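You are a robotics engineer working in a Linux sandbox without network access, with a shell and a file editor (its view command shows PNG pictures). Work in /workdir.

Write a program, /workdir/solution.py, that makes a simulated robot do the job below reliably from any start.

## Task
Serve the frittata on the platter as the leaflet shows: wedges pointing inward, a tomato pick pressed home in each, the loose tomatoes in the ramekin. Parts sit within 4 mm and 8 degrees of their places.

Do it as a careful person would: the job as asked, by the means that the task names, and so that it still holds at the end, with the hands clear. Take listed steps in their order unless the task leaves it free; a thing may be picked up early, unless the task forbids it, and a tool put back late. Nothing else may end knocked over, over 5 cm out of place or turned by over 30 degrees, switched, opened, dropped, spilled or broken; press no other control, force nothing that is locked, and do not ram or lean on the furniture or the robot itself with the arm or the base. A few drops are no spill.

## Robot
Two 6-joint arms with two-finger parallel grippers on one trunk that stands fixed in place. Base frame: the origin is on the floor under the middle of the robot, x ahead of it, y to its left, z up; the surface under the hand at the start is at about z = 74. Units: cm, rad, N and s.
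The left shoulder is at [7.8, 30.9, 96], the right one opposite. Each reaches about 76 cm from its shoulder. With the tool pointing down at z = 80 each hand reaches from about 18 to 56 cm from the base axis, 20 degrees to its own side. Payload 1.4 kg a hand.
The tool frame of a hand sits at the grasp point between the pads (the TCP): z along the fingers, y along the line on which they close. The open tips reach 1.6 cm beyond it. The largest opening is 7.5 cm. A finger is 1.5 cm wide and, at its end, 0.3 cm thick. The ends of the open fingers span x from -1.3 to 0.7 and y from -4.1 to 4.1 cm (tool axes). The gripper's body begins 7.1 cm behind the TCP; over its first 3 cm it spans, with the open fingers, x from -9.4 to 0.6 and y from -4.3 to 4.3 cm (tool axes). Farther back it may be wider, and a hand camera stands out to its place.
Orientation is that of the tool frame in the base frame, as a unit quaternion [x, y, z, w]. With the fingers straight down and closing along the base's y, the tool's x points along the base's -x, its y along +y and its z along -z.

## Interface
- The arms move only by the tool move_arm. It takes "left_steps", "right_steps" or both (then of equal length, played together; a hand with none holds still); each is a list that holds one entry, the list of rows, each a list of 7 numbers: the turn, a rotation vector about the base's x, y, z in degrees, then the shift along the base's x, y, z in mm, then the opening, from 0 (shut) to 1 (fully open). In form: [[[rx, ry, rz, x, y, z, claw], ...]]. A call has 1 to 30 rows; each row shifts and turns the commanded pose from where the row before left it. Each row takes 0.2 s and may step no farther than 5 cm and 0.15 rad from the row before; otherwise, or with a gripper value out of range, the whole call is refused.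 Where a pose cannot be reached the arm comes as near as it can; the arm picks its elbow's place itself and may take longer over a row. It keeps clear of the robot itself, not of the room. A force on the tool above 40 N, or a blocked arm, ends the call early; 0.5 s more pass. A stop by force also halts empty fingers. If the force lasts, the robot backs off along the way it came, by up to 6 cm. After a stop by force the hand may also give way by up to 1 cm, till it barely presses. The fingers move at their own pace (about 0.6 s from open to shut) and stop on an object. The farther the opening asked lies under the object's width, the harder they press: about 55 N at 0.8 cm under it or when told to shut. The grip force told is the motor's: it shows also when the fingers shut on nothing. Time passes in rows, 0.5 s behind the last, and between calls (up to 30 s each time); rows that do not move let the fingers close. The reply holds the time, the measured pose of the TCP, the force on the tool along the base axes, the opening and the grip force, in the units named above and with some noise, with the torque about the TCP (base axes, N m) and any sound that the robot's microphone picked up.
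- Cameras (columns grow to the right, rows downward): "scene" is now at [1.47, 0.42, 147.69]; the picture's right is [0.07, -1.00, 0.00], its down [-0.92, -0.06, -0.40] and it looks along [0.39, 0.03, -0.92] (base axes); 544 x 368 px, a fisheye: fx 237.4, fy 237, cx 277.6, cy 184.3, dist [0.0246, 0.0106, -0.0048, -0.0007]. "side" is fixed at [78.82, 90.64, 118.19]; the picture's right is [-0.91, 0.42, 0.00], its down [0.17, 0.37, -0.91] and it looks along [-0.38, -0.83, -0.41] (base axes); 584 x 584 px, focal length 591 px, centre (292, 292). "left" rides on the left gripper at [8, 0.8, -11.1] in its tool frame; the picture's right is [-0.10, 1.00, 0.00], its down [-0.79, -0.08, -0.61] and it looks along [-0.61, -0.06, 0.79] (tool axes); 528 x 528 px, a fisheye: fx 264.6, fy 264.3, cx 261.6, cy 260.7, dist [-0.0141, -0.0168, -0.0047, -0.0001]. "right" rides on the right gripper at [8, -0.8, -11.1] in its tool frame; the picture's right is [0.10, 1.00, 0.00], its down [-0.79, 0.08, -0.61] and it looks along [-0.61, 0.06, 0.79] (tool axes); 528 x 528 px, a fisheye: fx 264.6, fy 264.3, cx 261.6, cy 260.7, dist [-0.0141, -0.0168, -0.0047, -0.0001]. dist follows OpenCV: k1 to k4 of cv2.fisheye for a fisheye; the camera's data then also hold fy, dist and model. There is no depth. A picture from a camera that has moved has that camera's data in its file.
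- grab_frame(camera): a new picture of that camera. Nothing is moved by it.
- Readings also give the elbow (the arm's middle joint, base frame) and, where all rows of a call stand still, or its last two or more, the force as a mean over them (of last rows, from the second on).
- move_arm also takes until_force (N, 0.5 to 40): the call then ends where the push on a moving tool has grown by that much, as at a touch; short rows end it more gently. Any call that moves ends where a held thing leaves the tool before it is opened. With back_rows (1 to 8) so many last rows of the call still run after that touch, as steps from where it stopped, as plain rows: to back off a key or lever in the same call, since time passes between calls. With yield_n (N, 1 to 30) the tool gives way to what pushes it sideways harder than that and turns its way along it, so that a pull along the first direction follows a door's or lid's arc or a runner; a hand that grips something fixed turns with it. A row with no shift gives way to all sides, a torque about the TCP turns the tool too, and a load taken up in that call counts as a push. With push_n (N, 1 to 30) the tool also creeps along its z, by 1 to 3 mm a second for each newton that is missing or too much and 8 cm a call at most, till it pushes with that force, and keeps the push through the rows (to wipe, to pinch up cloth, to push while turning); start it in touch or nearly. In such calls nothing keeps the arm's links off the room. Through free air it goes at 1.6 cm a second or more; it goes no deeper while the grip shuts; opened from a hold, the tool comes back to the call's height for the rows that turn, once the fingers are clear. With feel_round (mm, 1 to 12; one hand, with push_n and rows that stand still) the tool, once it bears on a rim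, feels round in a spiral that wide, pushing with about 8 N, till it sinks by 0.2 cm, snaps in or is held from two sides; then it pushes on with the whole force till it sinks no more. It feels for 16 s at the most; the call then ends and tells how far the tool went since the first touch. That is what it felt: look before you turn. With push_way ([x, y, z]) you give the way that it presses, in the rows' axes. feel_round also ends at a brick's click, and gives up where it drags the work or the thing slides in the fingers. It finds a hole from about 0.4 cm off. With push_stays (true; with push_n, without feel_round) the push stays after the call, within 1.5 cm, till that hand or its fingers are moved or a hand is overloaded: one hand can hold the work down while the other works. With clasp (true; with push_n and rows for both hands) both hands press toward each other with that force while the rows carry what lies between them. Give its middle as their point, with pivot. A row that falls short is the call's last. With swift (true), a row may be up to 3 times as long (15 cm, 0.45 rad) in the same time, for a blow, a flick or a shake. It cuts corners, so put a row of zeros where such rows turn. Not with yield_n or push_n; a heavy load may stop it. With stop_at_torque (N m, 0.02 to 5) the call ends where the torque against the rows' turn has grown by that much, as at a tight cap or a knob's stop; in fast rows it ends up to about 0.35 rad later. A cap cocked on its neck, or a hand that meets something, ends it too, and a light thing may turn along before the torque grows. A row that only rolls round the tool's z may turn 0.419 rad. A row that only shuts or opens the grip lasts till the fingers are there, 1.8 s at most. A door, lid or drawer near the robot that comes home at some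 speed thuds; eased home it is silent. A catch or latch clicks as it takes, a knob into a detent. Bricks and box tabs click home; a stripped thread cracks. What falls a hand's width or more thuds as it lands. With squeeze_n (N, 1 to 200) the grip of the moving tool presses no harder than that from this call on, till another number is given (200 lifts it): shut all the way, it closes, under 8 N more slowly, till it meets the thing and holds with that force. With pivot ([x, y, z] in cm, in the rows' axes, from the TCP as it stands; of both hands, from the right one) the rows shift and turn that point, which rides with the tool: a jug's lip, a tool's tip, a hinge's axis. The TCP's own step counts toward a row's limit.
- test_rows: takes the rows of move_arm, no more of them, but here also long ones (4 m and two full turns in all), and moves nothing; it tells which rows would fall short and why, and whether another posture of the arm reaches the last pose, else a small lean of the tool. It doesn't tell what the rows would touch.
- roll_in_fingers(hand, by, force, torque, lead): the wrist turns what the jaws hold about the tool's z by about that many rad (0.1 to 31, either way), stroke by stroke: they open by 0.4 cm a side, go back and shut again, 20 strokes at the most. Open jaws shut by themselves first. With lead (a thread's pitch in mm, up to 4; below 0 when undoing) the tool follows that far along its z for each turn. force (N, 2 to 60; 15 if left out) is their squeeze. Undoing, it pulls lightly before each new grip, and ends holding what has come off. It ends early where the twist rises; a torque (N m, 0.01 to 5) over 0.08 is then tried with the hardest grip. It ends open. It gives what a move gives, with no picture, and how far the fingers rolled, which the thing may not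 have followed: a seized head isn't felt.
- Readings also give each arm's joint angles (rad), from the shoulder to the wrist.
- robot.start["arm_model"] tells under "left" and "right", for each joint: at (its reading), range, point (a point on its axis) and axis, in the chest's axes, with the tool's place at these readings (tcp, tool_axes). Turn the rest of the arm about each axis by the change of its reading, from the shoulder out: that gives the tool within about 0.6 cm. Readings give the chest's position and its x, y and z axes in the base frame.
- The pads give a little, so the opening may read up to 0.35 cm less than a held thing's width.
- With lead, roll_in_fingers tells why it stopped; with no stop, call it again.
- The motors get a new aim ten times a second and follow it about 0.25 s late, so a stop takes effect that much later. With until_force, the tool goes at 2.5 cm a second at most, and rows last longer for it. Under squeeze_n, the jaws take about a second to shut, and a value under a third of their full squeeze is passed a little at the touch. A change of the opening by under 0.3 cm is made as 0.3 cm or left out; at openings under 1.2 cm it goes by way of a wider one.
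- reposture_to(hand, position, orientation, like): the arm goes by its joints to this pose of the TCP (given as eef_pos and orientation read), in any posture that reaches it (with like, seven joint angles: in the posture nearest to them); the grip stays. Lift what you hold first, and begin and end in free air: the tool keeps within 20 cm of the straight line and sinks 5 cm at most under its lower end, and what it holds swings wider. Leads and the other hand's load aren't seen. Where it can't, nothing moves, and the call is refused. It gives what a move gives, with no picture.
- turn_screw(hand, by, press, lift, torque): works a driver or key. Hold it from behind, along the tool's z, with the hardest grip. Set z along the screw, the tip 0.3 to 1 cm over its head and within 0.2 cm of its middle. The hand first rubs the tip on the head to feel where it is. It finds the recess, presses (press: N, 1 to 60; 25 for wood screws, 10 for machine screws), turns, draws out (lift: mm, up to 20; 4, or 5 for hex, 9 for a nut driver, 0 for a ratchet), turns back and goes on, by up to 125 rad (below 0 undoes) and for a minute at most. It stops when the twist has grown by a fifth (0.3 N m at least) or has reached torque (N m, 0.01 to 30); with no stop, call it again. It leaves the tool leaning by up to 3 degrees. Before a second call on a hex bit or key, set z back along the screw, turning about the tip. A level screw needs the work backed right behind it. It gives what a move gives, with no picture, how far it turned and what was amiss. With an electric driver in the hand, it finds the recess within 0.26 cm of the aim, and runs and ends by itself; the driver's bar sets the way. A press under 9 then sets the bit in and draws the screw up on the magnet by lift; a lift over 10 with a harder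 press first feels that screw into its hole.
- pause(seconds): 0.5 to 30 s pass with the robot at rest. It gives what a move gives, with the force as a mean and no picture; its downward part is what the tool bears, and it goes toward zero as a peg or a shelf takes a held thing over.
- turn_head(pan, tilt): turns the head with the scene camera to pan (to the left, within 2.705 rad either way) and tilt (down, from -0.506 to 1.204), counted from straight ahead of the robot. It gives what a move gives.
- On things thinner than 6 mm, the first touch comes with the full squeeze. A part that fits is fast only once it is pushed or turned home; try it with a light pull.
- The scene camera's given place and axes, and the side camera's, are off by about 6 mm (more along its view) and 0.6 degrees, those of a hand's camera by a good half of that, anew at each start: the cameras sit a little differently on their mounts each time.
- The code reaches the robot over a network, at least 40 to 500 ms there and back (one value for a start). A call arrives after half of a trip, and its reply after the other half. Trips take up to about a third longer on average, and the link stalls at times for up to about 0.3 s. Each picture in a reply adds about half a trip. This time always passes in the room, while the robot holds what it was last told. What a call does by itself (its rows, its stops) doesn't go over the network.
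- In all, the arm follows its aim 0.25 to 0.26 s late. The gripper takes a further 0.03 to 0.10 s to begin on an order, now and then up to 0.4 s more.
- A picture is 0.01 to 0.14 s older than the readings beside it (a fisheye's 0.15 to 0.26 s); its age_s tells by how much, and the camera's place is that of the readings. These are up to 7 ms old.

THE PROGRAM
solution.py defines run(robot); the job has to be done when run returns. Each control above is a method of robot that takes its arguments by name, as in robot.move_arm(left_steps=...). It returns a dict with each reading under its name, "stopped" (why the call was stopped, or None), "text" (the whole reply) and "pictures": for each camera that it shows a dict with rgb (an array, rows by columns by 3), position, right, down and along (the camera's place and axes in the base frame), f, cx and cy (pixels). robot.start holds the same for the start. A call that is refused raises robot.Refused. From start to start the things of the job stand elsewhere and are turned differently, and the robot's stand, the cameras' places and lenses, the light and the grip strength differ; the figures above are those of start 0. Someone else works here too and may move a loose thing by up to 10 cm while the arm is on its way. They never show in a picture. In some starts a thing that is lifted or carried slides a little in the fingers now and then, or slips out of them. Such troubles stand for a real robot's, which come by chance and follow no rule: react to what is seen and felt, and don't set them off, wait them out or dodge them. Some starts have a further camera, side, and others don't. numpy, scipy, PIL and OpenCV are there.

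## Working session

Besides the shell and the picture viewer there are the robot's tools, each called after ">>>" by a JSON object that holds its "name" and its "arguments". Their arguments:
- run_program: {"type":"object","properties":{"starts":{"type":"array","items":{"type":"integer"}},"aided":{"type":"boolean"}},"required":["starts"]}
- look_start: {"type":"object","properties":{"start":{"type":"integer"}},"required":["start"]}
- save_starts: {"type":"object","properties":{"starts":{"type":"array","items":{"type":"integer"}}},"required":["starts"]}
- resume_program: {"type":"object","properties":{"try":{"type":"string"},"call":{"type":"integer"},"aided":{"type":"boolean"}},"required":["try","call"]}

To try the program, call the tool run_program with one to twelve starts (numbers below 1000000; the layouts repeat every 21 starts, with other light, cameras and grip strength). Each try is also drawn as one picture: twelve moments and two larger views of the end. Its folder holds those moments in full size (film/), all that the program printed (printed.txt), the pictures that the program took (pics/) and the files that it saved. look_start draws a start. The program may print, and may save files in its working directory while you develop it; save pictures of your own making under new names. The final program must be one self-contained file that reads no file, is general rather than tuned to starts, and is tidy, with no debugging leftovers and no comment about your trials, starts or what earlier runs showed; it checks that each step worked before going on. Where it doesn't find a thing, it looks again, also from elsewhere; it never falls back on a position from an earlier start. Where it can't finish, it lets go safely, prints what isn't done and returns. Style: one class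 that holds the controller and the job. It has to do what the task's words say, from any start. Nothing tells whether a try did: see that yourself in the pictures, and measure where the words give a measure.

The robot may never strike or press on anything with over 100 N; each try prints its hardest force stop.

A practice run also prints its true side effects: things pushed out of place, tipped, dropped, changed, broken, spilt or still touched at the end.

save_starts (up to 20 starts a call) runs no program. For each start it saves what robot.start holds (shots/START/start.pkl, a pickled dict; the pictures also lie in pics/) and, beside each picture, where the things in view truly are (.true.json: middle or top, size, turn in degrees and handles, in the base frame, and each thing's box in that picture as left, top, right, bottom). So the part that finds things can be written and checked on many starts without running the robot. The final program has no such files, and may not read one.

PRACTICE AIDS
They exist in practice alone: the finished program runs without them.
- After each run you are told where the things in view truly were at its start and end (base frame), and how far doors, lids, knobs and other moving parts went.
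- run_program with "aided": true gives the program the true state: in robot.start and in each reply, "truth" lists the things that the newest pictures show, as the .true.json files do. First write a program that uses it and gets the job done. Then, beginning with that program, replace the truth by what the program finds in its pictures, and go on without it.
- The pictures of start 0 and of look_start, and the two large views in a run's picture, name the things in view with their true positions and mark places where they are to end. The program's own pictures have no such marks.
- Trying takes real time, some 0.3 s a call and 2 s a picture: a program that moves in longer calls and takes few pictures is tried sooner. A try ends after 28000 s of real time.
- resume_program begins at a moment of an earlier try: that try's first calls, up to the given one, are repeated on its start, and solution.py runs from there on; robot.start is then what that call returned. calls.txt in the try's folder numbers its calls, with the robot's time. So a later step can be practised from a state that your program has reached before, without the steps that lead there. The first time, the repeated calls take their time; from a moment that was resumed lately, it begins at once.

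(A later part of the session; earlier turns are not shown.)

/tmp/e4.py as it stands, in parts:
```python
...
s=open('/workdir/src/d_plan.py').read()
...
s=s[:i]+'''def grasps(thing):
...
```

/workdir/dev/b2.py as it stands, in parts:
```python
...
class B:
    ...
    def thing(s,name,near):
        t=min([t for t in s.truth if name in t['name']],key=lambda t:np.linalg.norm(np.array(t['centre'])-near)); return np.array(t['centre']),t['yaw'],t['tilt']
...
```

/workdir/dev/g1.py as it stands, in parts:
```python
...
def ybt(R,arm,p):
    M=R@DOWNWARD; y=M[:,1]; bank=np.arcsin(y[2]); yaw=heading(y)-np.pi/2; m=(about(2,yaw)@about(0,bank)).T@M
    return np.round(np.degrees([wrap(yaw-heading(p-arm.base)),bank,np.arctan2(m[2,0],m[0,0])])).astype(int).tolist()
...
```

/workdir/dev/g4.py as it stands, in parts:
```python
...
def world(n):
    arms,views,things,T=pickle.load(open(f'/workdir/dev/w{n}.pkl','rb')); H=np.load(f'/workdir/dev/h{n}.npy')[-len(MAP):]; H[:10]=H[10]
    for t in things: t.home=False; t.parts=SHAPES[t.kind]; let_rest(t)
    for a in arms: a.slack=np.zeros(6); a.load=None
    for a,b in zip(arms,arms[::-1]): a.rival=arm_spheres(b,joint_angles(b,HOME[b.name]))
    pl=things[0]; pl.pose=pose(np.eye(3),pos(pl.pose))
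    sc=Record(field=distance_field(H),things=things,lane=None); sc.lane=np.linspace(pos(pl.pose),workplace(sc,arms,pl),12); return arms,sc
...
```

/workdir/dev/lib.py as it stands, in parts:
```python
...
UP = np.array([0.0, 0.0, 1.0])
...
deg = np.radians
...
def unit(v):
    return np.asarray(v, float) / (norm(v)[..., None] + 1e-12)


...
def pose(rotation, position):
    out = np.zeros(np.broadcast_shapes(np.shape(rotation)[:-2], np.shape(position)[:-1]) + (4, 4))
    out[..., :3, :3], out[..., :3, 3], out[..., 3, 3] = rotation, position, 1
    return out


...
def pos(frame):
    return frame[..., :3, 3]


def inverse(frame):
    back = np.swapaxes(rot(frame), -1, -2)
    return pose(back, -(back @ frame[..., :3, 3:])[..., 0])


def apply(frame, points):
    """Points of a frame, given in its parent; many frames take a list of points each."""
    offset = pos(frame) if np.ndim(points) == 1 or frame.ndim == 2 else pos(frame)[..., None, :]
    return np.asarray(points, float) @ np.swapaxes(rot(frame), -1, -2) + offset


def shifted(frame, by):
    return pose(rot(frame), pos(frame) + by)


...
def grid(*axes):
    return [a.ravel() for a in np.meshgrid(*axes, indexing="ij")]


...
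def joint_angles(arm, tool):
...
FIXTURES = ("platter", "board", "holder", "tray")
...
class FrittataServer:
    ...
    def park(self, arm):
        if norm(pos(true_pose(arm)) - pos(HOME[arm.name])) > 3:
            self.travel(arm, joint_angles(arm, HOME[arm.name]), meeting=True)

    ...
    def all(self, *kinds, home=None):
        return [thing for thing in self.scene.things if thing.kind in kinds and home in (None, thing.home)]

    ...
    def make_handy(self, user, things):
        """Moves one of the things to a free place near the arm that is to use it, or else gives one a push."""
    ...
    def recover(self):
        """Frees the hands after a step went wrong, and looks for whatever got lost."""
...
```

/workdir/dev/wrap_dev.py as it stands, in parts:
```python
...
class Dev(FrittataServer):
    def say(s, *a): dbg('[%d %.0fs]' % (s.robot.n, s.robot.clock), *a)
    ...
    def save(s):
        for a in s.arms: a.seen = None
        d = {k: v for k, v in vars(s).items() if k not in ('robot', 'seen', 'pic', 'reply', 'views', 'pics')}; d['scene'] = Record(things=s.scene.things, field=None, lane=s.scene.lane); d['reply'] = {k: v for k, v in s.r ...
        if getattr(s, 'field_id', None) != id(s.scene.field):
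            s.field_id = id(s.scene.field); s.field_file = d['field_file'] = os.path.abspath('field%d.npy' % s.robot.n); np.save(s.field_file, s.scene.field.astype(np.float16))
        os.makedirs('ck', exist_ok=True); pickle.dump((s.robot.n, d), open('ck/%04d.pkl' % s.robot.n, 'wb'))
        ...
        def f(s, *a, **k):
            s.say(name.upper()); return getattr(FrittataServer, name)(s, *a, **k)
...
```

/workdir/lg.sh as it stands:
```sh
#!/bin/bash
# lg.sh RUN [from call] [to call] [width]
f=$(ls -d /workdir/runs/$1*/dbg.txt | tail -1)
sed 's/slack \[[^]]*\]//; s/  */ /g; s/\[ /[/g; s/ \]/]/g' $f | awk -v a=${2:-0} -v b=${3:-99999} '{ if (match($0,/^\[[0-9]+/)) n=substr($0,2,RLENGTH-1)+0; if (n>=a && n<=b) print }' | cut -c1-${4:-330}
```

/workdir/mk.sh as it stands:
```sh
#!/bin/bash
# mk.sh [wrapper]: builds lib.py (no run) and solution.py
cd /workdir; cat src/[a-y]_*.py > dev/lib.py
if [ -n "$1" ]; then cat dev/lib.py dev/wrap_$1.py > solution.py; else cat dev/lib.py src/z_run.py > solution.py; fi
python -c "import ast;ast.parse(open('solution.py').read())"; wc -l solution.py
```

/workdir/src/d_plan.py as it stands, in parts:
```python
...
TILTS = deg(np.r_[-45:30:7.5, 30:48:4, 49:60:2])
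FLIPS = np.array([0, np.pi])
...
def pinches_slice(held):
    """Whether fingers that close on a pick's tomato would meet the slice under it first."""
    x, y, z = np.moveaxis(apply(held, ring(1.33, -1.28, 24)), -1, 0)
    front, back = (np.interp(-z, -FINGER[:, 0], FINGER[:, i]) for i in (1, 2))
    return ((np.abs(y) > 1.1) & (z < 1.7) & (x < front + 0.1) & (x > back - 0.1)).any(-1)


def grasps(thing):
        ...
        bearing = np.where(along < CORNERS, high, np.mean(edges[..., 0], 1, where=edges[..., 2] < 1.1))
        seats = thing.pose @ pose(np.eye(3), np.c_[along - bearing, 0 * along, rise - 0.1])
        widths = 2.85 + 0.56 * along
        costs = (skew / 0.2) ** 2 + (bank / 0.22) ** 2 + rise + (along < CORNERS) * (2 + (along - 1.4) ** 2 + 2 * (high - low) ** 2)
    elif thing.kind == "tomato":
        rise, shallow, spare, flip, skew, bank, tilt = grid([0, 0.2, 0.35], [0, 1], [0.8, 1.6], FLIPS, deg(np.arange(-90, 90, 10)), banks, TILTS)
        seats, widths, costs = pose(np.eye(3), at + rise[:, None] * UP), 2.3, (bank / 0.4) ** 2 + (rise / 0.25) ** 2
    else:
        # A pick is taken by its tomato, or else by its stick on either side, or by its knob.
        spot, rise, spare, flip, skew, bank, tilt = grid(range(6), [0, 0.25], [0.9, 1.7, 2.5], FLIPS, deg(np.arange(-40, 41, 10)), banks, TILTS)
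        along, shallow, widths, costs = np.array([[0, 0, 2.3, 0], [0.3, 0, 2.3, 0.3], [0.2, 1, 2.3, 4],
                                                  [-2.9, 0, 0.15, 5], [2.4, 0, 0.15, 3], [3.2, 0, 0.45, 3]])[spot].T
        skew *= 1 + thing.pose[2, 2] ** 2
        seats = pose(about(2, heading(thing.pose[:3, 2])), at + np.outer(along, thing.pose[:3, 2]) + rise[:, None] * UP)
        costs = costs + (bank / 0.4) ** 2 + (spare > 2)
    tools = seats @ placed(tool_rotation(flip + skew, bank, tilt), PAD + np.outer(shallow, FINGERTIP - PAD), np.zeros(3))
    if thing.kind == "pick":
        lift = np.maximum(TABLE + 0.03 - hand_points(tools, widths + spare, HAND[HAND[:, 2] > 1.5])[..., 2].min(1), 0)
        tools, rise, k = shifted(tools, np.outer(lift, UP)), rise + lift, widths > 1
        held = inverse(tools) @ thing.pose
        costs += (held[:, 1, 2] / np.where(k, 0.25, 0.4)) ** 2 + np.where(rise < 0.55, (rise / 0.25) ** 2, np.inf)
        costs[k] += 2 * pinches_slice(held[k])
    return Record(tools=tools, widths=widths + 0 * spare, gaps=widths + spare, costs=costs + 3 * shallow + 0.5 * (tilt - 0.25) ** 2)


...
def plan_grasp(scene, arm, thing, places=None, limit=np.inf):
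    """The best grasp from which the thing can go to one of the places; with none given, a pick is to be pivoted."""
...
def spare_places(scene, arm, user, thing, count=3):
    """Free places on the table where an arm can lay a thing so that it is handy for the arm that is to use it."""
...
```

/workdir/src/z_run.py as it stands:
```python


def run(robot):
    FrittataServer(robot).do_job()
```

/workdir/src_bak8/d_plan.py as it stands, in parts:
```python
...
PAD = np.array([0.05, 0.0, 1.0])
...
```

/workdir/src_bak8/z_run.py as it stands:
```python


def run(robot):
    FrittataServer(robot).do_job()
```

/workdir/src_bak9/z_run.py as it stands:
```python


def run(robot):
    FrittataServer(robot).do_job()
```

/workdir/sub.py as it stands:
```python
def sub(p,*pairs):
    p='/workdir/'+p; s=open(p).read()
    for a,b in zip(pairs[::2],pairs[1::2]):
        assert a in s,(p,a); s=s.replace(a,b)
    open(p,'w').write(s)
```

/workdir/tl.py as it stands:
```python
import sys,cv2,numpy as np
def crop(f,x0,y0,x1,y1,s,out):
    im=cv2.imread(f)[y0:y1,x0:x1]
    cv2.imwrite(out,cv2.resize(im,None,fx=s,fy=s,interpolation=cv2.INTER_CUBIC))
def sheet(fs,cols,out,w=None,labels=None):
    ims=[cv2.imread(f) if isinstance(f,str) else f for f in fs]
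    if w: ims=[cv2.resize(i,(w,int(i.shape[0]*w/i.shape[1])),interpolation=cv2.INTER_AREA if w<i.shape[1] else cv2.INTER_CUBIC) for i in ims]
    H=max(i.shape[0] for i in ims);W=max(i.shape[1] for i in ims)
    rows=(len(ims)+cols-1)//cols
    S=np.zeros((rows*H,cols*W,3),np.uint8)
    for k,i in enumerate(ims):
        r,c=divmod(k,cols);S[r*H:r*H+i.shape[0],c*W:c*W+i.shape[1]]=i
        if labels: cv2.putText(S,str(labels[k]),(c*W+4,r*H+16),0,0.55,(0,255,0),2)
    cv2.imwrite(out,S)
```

```bash
cd /workdir; for n in 13 6 0 14; do echo == $n; ./lg.sh 044_start$n 48 200 260 | grep -v "settle\|release\|line lack"; done | cut -c1-260
```

```text
== 13
[48 129s] found {'platter': 1, 'board': 1, 'holder': 1, 'tray': 1, 'ramekin': 1, 'tomato': 4, 'wedge': 6, 'pick': 6} [56.53 1.05 74.01] 0.4 [41.5 1.05 74.]
[48 129s] STEP 0 [array([78.88, -29.99, 75.18])]
[48 129s] TAKE right pick [78.88 -29.99 75.18] gap 1.8 cost 10.5 ybt [31. -32. 46.] at [-0. -0. -2.9] 
[52 172s] INSPECT pick d [-10.09 -2.18 -4.66 0.02 0.04 0.01] m0.92/117 local [22.16 -31.14 1.27] -54 platter [56.53 1.05 74.01] 0.4 elev [39, 36]
[52 172s] STEP 1 [array([78.89, -29.95, 75.19])]
[52 172s] TAKE right pick [78.89 -29.95 75.19] gap 1.8 cost 10.0 ybt [23. -24. 51.] at [-0. 0. -2.9] I
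[54 180s] obs r | pick [78.89 -29.95 75.19] -84.1 d[0. 0. 0. 0. 0. 0.] m0.89/47 true [78.8, -30.1, 75.2] 36.0/105
[57 189s] fingers 0.17 (0.18, 5.2)
[58 189s] obs r | pick [80.21 -29.69 75.19] -42.2 d[16.56 -2.08 20.22 1.31 0.25 -0.] m0.79/28 true [79.4, -30.9, 75.2] 27.0/102
[59 192s] LAY_ASIDE
[59 192s] SET_DOWN
[62 205s] obs r | HELD [-2.05 2.15 4.64] at [35.45 -39.97 79.5] d[0. 0. 0. 0. 0.31 0.] m0.00/31 b129 true [32.9, -39.8, 80.1] -63.0/104
[66 216s] fingers 1.98 (1.98, 0.1)
[68 219s] obs r | pick [33.16 -39.61 75.19] 177.5 d[7.59 1.67 -17.17 -1.84 0.39 -0.] m0.61/54 true [32.5, -39.9, 75.1] -48.0/102
[68 219s] PARK
== 6
[48 117s] found {'platter': 1, 'board': 1, 'holder': 1, 'tray': 1, 'ramekin': 1, 'tomato': 4, 'wedge': 6, 'pick': 6} [56.65 -3.91 73.98] 0.4 [41.5 -2.91 74.]
[48 117s] STEP 0 [array([77.7 , -29.17, 75.18])]
[48 117s] TAKE right pick [77.7 -29.17 75.18] gap 1.4 cost 15.4 ybt [-33. 16. 46.] at [-0.4 0.14 3.12] 
[53 164s] INSPECT pick d [-1.89 1.71 -1.53 -0.09 -0.01 0.01] m0.90/125 local [20.78 -25.41 1.35] -41 platter [56.65 -3.91 73.98] 0.4 elev [39, 34]
[53 164s] STEP 1 [array([77.61, -29.18, 75.19])]
[53 164s] TAKE right pick [77.61 -29.18 75.19] gap 1.4 cost 14.6 ybt [-34. 16. 46.] at [-0.31 0.12 3.15] I
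[55 172s] obs r | pick [77.61 -29.18 75.19] -71.5 d[0. 0. 0. 0. 0. 0.] m0.92/60 true [67.3, -36.3, 75.2] 94.0/105
 TEXT 60 stopped in row 1 (right hand): the held thing left the tool; the commanded pose is now the measured one
[60 185s] fingers 0.46 (0.07, 0.0)
[61 185s] fingers 1.35 (1.36, 0.0)
[62 188s] PRINT the grip on the pick failed
[62 188s] RECOVER
[62 188s] SEEK
[69 206s] STEP 2 [array([78.05, -27.86, 75.19])]
[69 206s] TAKE right pick [78.05 -27.86 75.19] gap 1.4 cost 20.3 ybt [-29. 8. 49.] at [-0.53 0. 3.06] 
[73 220s] INSPECT pick d [-5.73 15.15 10.92 -0.1 -0.08 -0.01] m0.70/123 local [21.12 -24.18 1.34] -96 platter [56.65 -3.91 73.98] 0.4 elev [35, 38]
[73 220s] STEP 3 [array([77.95, -27.95, 75.18])]
[73 220s] TAKE right pick [77.95 -27.95 75.18] gap 2.1 cost 13.9 ybt [55. -24. 46.] at [-0.25 0. 3.21] I
[75 226s] obs r | pick [77.95 -27.95 75.18] -134.3 d[0. 0. 0. 0. 0. 0.] m0.86/59 true [67.3, -36.3, 75.2] 94.0/105
[78 232s] fingers 0.48 (0.53, 0.1)
[79 234s] fingers 0.25 (0.24, 0.1)
[80 234s] fingers 0.17 (0.24, 0.1)
[81 235s] fingers 0.17 (0.24, 0.0)
[82 236s] fingers 2.15 (2.16, 0.1)
[83 239s] PRINT the grip on the pick failed
[83 239s] RECOVER
[83 239s] SEEK
[94 267s] SURVEY
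[94 267s] PARK
[95 270s] PARK
[143 390s] PARK
== 0
[48 137s] found {'platter': 1, 'board': 1, 'holder': 1, 'tray': 1, 'ramekin': 1, 'tomato': 4, 'wedge': 6, 'pick': 6} [56.56 0.67 74.] 0.0 [41.5 0.67 74.]
[48 137s] STEP 0 [array([74.57, -30.38, 75.21])]
[48 137s] TAKE right pick [74.57 -30.38 75.21] gap 1.8 cost 7.2 ybt [-27. 24. 42.] at [0. -0. -2.9] 
[53 185s] INSPECT pick d [7.72 1.7 0.61 0.01 -0.06 -0.03] m0.95/122 local [17.98 -31.12 1.28] 133 platter [56.56 0.67 74.] 0.0 elev [59, 37]
[53 185s] STEP 1 [array([74.58, -30.44, 75.18])]
[53 185s] TAKE right pick [74.58 -30.44 75.18] gap 1.8 cost 7.5 ybt [-36. 24. 42.] at [0. 0. -2.9] I
[55 194s] obs r | pick [74.58 -30.44 75.18] 103.3 d[0. 0. 0. 0. 0. 0.] m0.95/38 true [74.5, -30.0, 75.2] -27.0/105
 TEXT 61 stopped in row 1 (right hand): the held thing left the tool; the commanded pose is now the measured one
[61 212s] fingers 0.17 (0.22, 6.0)
[62 212s] obs r | pick [75.56 -30.54 75.19] 60.1 d[-9.84 -15.07 2.36 0.98 -0.09 0.01] m1.00/18 true [74.6, -30.0, 75.1] -46.0/102
[63 216s] LAY_ASIDE
[63 216s] SET_DOWN
[66 226s] obs r | HELD [-1.7 0.46 3.99] at [35.05 -29.88 79.97] d[-0.25 0. -0.27 -0.03 -0.16 -0.] m0.79/24 b136 true [34.7, -30.4, 79.9] 37.0/108
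[70 237s] fingers 2.02 (2.02, 0.0)
[72 240s] obs r | pick [34.55 -30.89 75.19] 156.5 d[-0.19 7.2 -9.19 -0.45 -0.89 -0.] m0.92/53 true [34.6, -30.4, 75.2] 85.0/99
[72 240s] PARK
== 14
[48 117s] found {'platter': 1, 'board': 1, 'holder': 1, 'tray': 1, 'ramekin': 1, 'tomato': 4, 'wedge': 6, 'pick': 6} [56.58 -3.86 74.] 0.3 [41.5 -2.86 74.]
[48 117s] STEP 0 [array([78.09, -35.25, 75.17])]
[48 117s] TAKE right pick [78.09 -35.25 75.17] gap 3.2 cost 14.4 ybt [-40. 32. 49.] at [-0.47 0.18 -0.14] 
[53 161s] INSPECT pick d [2.15 -0.59 0.67 0.04 -0.04 0.01] m0.95/128 local [21.39 -31.53 1.33] -50 platter [56.58 -3.86 74.] 0.3 elev [36, 34]
[53 161s] STEP 1 [array([78.13, -35.29, 75.18])]
[53 161s] TAKE right pick [78.13 -35.29 75.18] gap 3.2 cost 14.3 ybt [-39. 32. 51.] at [-0.46 0.16 -0.13] I
[55 166s] obs r | pick [78.13 -35.29 75.18] -80.7 d[0. 0. 0. 0. 0. 0.] m0.92/60 true [63.7, -36.4, 75.2] -172.0/105
[62 183s] fingers 2.27 (2.31, 3.4)
[63 183s] obs r | pick [78.13 -35.29 75.18] -80.7 d[0. 0. 0. 0. 0. 0.] m0.00/0 true [63.7, -36.4, 75.2] -172.0/105
[64 186s] LAY_ASIDE
[64 186s] SET_DOWN
[68 202s] obs r | HELD [0.66 -0.09 1.01] at [34.86 -30.18 79.59] d[0. 0. -0. 0.27 0.12 0.17] m0.64/39 b-46 true [43.6, -29.5, 75.8] 71.0/96
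[75 219s] fingers 3.01 (3.01, 0.0)
[77 222s] obs r | pick [34.93 -29.99 75.19] 14.4 d[-2.6 -3.67 -5.06 -0.07 0.01 0.] m0.78/60 true [43.6, -29.5, 75.8] 71.0/96
[77 222s] PARK
```

```bash
cd /workdir; ls runs/044_start13 runs/044_start13/ov runs/044_start6/ov; sed -n 55,62p runs/044_start13/calls.txt | cut -c1-300; echo; sed -n 56,64p runs/044_start6/calls.txt | cut -c1-300; cat ov.py; python ov.py 044_start13 54 58 62 68 n=2 w=500
```

```text
runs/044_start13:
calls.txt
ck
dbg.txt
field48.npy
film
film.png
follow.pkl
ins
obs
ov
pics
printed.txt
solution.py

runs/044_start13/ov:
0052_i0.jpg
0052_i1.jpg
0054_r.jpg
0058_r.jpg
0062_r.jpg
0068_r.jpg

runs/044_start6/ov:
0053_i0.jpg
0053_i1.jpg
0055_r.jpg
0073_i0.jpg
0073_i1.jpg
0075_r.jpg
55 183.9 s move_arm
56 186.7 s move_arm
57 188.6 s move_arm
58 188.9 s grab_frame
59 192.0 s move_arm
60 199.2 s move_arm
61 205.4 s move_arm
62 205.7 s grab_frame

56 174.9 s move_arm
57 177.7 s move_arm
58 180.4 s move_arm
59 183.0 s move_arm
60 184.6 s move_arm
61 185.4 s move_arm
62 188.0 s move_arm
63 190.5 s move_arm
64 190.6 s grab_frame
import sys,glob,cv2
from tl import sheet
run=sorted(glob.glob('runs/%s*'%sys.argv[1]))[-1]; o=dict(x.split('=') for x in sys.argv[2:] if '=' in x); ns=[int(x) for x in sys.argv[2:] if '=' not in x]
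fs=[f for n in ns for f in glob.glob(run+'/ov/%04d_*'%n)]; x0,y0,x1,y1=eval(o.get('c','(100,40,700,640)'))
sheet([cv2.imread(f)[y0:y1,x0:x1] for f in fs],int(o.get('n',3)),'v/a.png',w=int(o.get('w',500)),labels=[f.split('/')[-1][:-4] for f in fs])
```

View /workdir/v/a.png

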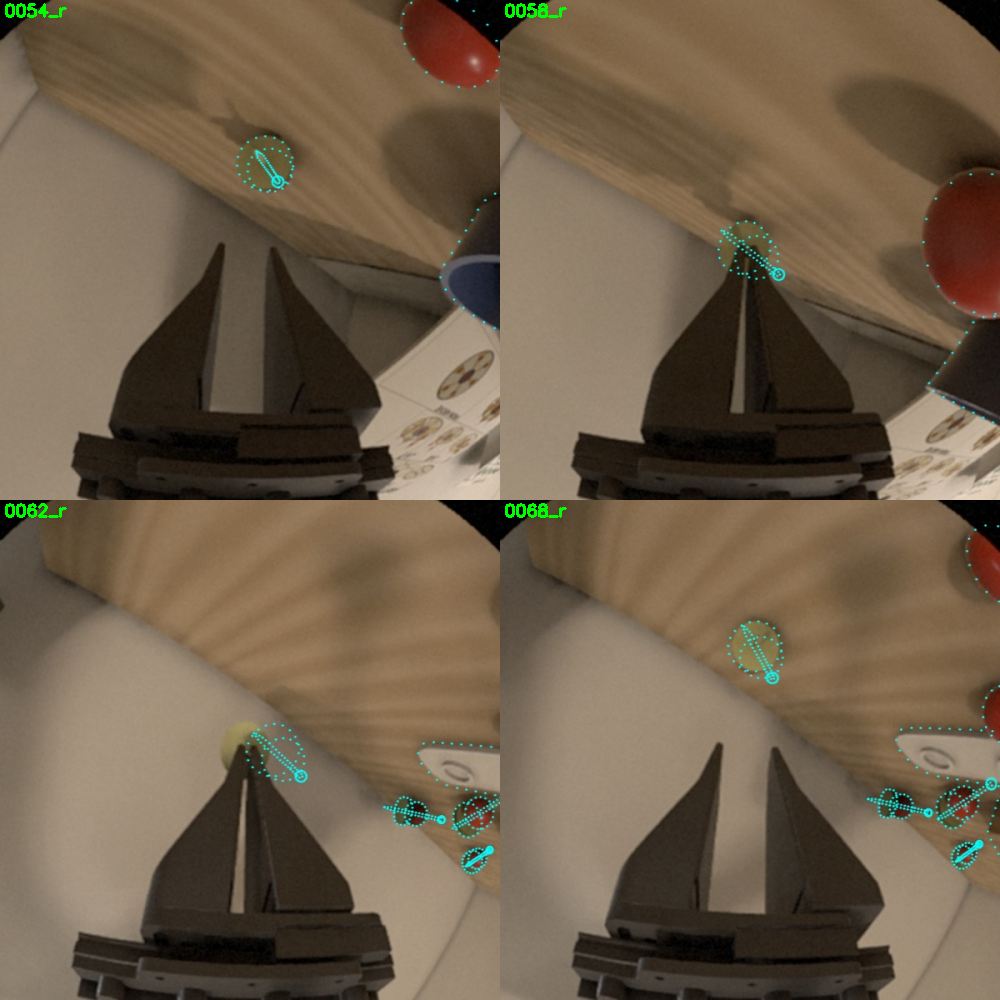

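```bash
cd /workdir; ls runs/044_start6/pics | tr '\n' ' ' | cut -c1-900; python - <<'E'
import cv2,glob
from tl import sheet
fs=sorted(glob.glob('runs/044_start6/pics/*right.png'))
fs=[f for f in fs if 54<=int(f.split('/')[-1].split('_')[0])<=95]
print(fs)
sheet([cv2.resize((255*(cv2.imread(f)/255.)**.7).astype('uint8')[60:400,90:430],None,fx=1,fy=1) for f in fs[:12]],4,'v/a.png',w=340,labels=[f.split('/')[-1][:-4] for f in fs[:12]])
E
```

```text
000_left.json 000_left.png 000_right.json 000_right.png 000_scene.json 000_scene.png 000_side.json 000_side.png 005_left.json 005_left.png 008_left.json 008_left.png 011_left.json 011_left.png 013_left.json 013_left.png 016_left.json 016_left.png 018_left.json 018_left.png 021_left.json 021_left.png 023_left.json 023_left.png 026_left.json 026_left.png 029_left.json 029_left.png 032_left.json 032_left.png 036_right.json 036_right.png 039_right.json 039_right.png 042_right.json 042_right.png 044_right.json 044_right.png 047_right.json 047_right.png 049_right.json 049_right.png 052_right.json 052_right.png 054_right.json 054_right.png 057_right.json 057_right.png 059_right.json 059_right.png 062_right.json 062_right.png 066_right.json 066_right.png 070_right.json 070_right.png 072_right.json 072_right.png 083_right.json 083_right.png 086_right.json 086_right.png 089_right.json 089_right.pn
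['runs/044_start6/pics/054_right.png', 'runs/044_start6/pics/057_right.png', 'runs/044_start6/pics/059_right.png', 'runs/044_start6/pics/062_right.png', 'runs/044_start6/pics/066_right.png', 'runs/044_start6/pics/070_right.png', 'runs/044_start6/pics/072_right.png', 'runs/044_start6/pics/083_right.png', 'runs/044_start6/pics/086_right.png', 'runs/044_start6/pics/089_right.png', 'runs/044_start6/pics/092_right.png', 'runs/044_start6/pics/094_right.png']
```

View /workdir/v/a.png

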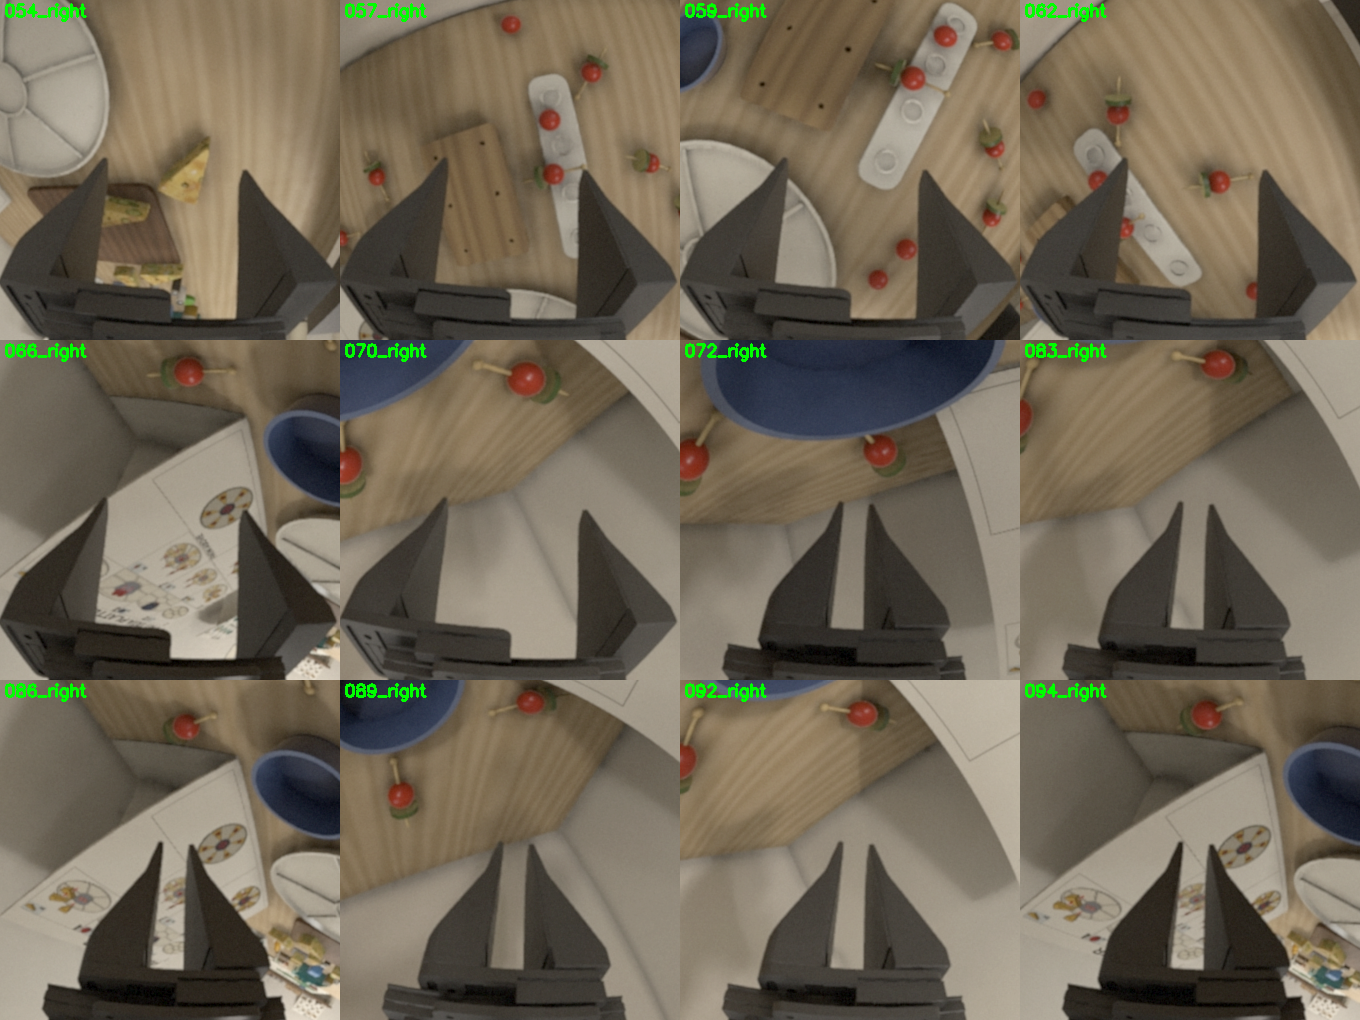

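```bash
cd /workdir; python - <<'E'
from sub import sub
sub('src/d_plan.py','''        # A pick is taken by its tomato, or else by its stick on either side, or by its knob.
        spot, rise, spare, flip, skew, bank, tilt = grid(range(6), [0, 0.25], [0.9, 1.7, 2.5], FLIPS, deg(np.arange(-40, 41, 10)), banks, TILTS)
        along, shallow, widths, costs = np.array([[0, 0, 2.3, 0], [0.3, 0, 2.3, 0.3], [0.2, 1, 2.3, 4],
                                                  [-2.9, 0, 0.15, 5], [2.4, 0, 0.15, 3], [3.2, 0, 0.45, 3]])[spot].T
''','''        # A pick is taken by its tomato or else by its slice. On the thin stick the fingers would land with their full squeeze.
        spot, rise, spare, flip, skew, bank, tilt = grid(range(5), [0, 0.25], [0.9, 1.7], FLIPS, deg(np.arange(-40, 41, 10)), banks, TILTS)
        along, shallow, widths, costs = np.array([[0, 0, 2.3, 0], [0.3, 0, 2.3, 0.3], [0.2, 1, 2.3, 4], [-1.55, 0, 2.62, 3], [-1.55, 1, 2.62, 5]])[spot].T
''','''        costs = costs + (bank / 0.4) ** 2 + (spare > 2)
''','''        costs = costs + (bank / 0.4) ** 2
''','''        tools, rise, k = shifted(tools, np.outer(lift, UP)), rise + lift, widths > 1
        held = inverse(tools) @ thing.pose
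        costs += (held[:, 1, 2] / np.where(k, 0.25, 0.4)) ** 2 + np.where(rise < 0.55, (rise / 0.25) ** 2, np.inf)
        costs[k] += 2 * pinches_slice(held[k])
''','''        tools, rise = shifted(tools, np.outer(lift, UP)), rise + lift
        held = inverse(tools) @ thing.pose
        costs += (held[:, 1, 2] / 0.25) ** 2 + np.where(rise < 0.55, (rise / 0.25) ** 2, np.inf) + 2 * (along >= 0) * pinches_slice(held)
''')
E
./mk.sh dev; cd dev; cat k7.py; cat > k8.py <<'E'
from g4 import *
from g1 import ybt
for n in map(int,sys.argv[1:]):
    arms,scene=world(n); L,R=arms
    scene.things=[t for t in scene.things if t.kind in FIXTURES or t.kind=='pick']; scene.things[0].pose=pose(np.eye(3),scene.lane[-1])
    for t in [t for t in scene.things if t.kind=='pick' and pos(t.pose)[0]>72]:
        p0=t.pose
        for e in (0,.5,1,1.5,2):
            t.pose=shifted(p0,e*unit((pos(p0)-R.base)*[1,1,0]))
            g=plan_grasp(scene,R,t,spare_places(scene,R,R,t),30)
            print(n,e,pos(t.pose),'axis',t.pose[:3,2],*((('cost %.1f w %.1f gap %.1f'%(g.cost,g.width,g.gap)),apply(inverse(t.pose)@g.tool,PAD),'rise %.2f'%(apply(g.tool,PAD)-pos(t.pose))[2],ybt(g.tool),'elbow %.2f'%joint_angles(R,g.tool)[2]) if g else ['-']),flush=True)
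E
python k8.py 0 6 & python k8.py 13 14; wait
```

```text
2442 solution.py
from k5 import *
for n in (0,6,13,14):
    arms,scene=world(n)
    for t in scene.things:
        if t.kind=='pick' and t.pose[0,3]>70:
            for d in (0,.5,.5,.5):
                t.pose=shifted(t.pose,[d,0,0]); print(n,end=' '); show(Record(things=[t],field=scene.field,lane=None),arms[1],t)Traceback (most recent call last):
  File "/workdir/dev/k8.py", line 11, in <module>
    print(n,e,pos(t.pose),'axis',t.pose[:3,2],*((('cost %.1f w %.1f gap %.1f'%(g.cost,g.width,g.gap)),apply(inverse(t.pose)@g.tool,PAD),'rise %.2f'%(apply(g.tool,PAD)-pos(t.pose))[2],ybt(g.tool),'elbow %.2f'%joint_angles(R,g.tool)[2]) if g else ['-']),flush=True)
                                                                                                                                                                                       ~~~^^^^^^^^
TypeError: ybt() missing 2 required positional arguments: 'arm' and 'p'
Traceback (most recent call last):
  File "/workdir/dev/k8.py", line 11, in <module>
    print(n,e,pos(t.pose),'axis',t.pose[:3,2],*((('cost %.1f w %.1f gap %.1f'%(g.cost,g.width,g.gap)),apply(inverse(t.pose)@g.tool,PAD),'rise %.2f'%(apply(g.tool,PAD)-pos(t.pose))[2],ybt(g.tool),'elbow %.2f'%joint_angles(R,g.tool)[2]) if g else ['-']),flush=True)
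                                                                                                                                                                                       ~~~^^^^^^^^
TypeError: ybt() missing 2 required positional arguments: 'arm' and 'p'
```

```bash
cd /workdir/dev; sed -i 's/^from g1 import ybt$/def ybt(T):\n    R = rot(T) @ DOWNWARD; bank = np.arcsin(R[2, 1]); yaw = heading(R[:, 1]) - np.pi \/ 2; m = (about(2, yaw) @ about(0, bank)).T @ R\n    return np.degrees([wrap(yaw), bank, np.arctan2(m[2, 0], m[0, 0])]).round()/' k8.py; python k8.py 0 6 > /tmp/a & python k8.py 13 14; wait; cat /tmp/a
```

```text
13 0 [ 78.88 -30.06  75.18] axis [ 0.73  0.65 -0.21] cost 12.6 w 2.6 gap 3.5 [-0.26 -0.01 -1.6 ] rise 0.59 [ 21. -32.  53.] elbow 0.38
13 0.5 [ 79.38 -30.06  75.18] axis [ 0.73  0.65 -0.21] cost 17.2 w 2.6 gap 3.5 [-0.25  0.19 -1.69] rise 0.59 [ 21. -32.  53.] elbow 0.31
13 1 [ 79.88 -30.07  75.18] axis [ 0.73  0.65 -0.21] -
13 1.5 [ 80.38 -30.07  75.18] axis [ 0.73  0.65 -0.21] -
13 2 [ 80.88 -30.07  75.18] axis [ 0.73  0.65 -0.21] -
14 0 [ 78.13 -35.36  75.17] axis [-0.82  0.51 -0.25] cost 11.9 w 2.3 gap 3.2 [-0.11  0.3  -0.08] rise 0.33 [-32.  24.  53.] elbow 0.30
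14 0.5 [ 78.63 -35.4   75.17] axis [-0.82  0.51 -0.25] cost 15.0 w 2.3 gap 3.2 [-0.17  0.47 -0.13] rise 0.51 [-43.  32.  53.] elbow 0.39
14 1 [ 79.13 -35.44  75.17] axis [-0.82  0.51 -0.25] cost 16.5 w 2.3 gap 3.2 [-0.17  0.47 -0.13] rise 0.51 [-32.  32.  53.] elbow 0.28
14 1.5 [ 79.63 -35.47  75.17] axis [-0.82  0.51 -0.25] -
14 2 [ 80.13 -35.51  75.17] axis [-0.82  0.51 -0.25] -
0 0 [ 74.65 -30.6   75.21] axis [ 0.87 -0.45 -0.19] cost 7.5 w 2.3 gap 4.0 [-0.2   0.14 -0.05] rise 0.25 [-37.  16.  53.] elbow 0.38
0 0.5 [ 75.15 -30.61  75.21] axis [ 0.87 -0.45 -0.19] cost 6.7 w 2.3 gap 3.2 [-0.06  0.04 -0.01] rise 0.07 [-27.  16.  53.] elbow 0.43
0 1 [ 75.65 -30.61  75.21] axis [ 0.87 -0.45 -0.19] cost 6.7 w 2.6 gap 3.5 [ 0.   -0.   -1.55] rise 0.29 [-37.  16.  53.] elbow 0.44
0 1.5 [ 76.15 -30.62  75.21] axis [ 0.87 -0.45 -0.19] cost 7.5 w 2.6 gap 3.5 [-0.   -0.   -1.55] rise 0.29 [-37.  16.  53.] elbow 0.34
0 2 [ 76.65 -30.62  75.21] axis [ 0.87 -0.45 -0.19] cost 6.5 w 2.6 gap 3.5 [-0.   -0.   -1.55] rise 0.29 [-27.  16.  53.] elbow 0.40
6 0 [ 77.95 -29.23  75.23] axis [-0.96 -0.01 -0.26] cost 11.8 w 2.3 gap 3.2 [-0.23  0.07  0.23] rise 0.17 [-21.  16.  53.] elbow 0.30
6 0.5 [ 78.45 -29.23  75.23] axis [-0.96 -0.01 -0.26] cost 14.6 w 2.3 gap 3.2 [-0.32  0.1   0.21] rise 0.26 [-21.  24.  53.] elbow 0.37
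6 1 [ 78.95 -29.22  75.23] axis [-0.96 -0.01 -0.26] cost 17.9 w 2.3 gap 3.2 [-0.49  0.15  0.16] rise 0.45 [-21.  32.  53.] elbow 0.41
6 1.5 [ 79.45 -29.21  75.23] axis [-0.96 -0.01 -0.26] cost 18.9 w 2.3 gap 3.2 [-0.49  0.15  0.16] rise 0.45 [-21.  32.  53.] elbow 0.30
6 2 [ 79.95 -29.21  75.23] axis [-0.96 -0.01 -0.26] cost 24.1 w 2.3 gap 3.2 [-0.5   0.21  0.27] rise 0.45 [-31.  32.  53.] elbow 0.28
```

```bash
cd /workdir; cat > dev/s47.py <<'E'
for i in range(10):
    far=[p for p in s.all('ramekin') if pos(p.pose)[0]>60] or [p for p in s.all('pick') if pos(p.pose)[0]>72]
    if not far: break
    s.save(); s.say('STEP',i,[pos(p.pose) for p in far])
    try: s.make_handy(s.right, far)
    except RuntimeError as e:
        s.say('PRINT',e); s.troubled=True
    if s.troubled or s.lost:
        s.troubled=False; s.recover()
s.park(s.right)
E
./mk.sh dev
```

```text
2442 solution.py
```

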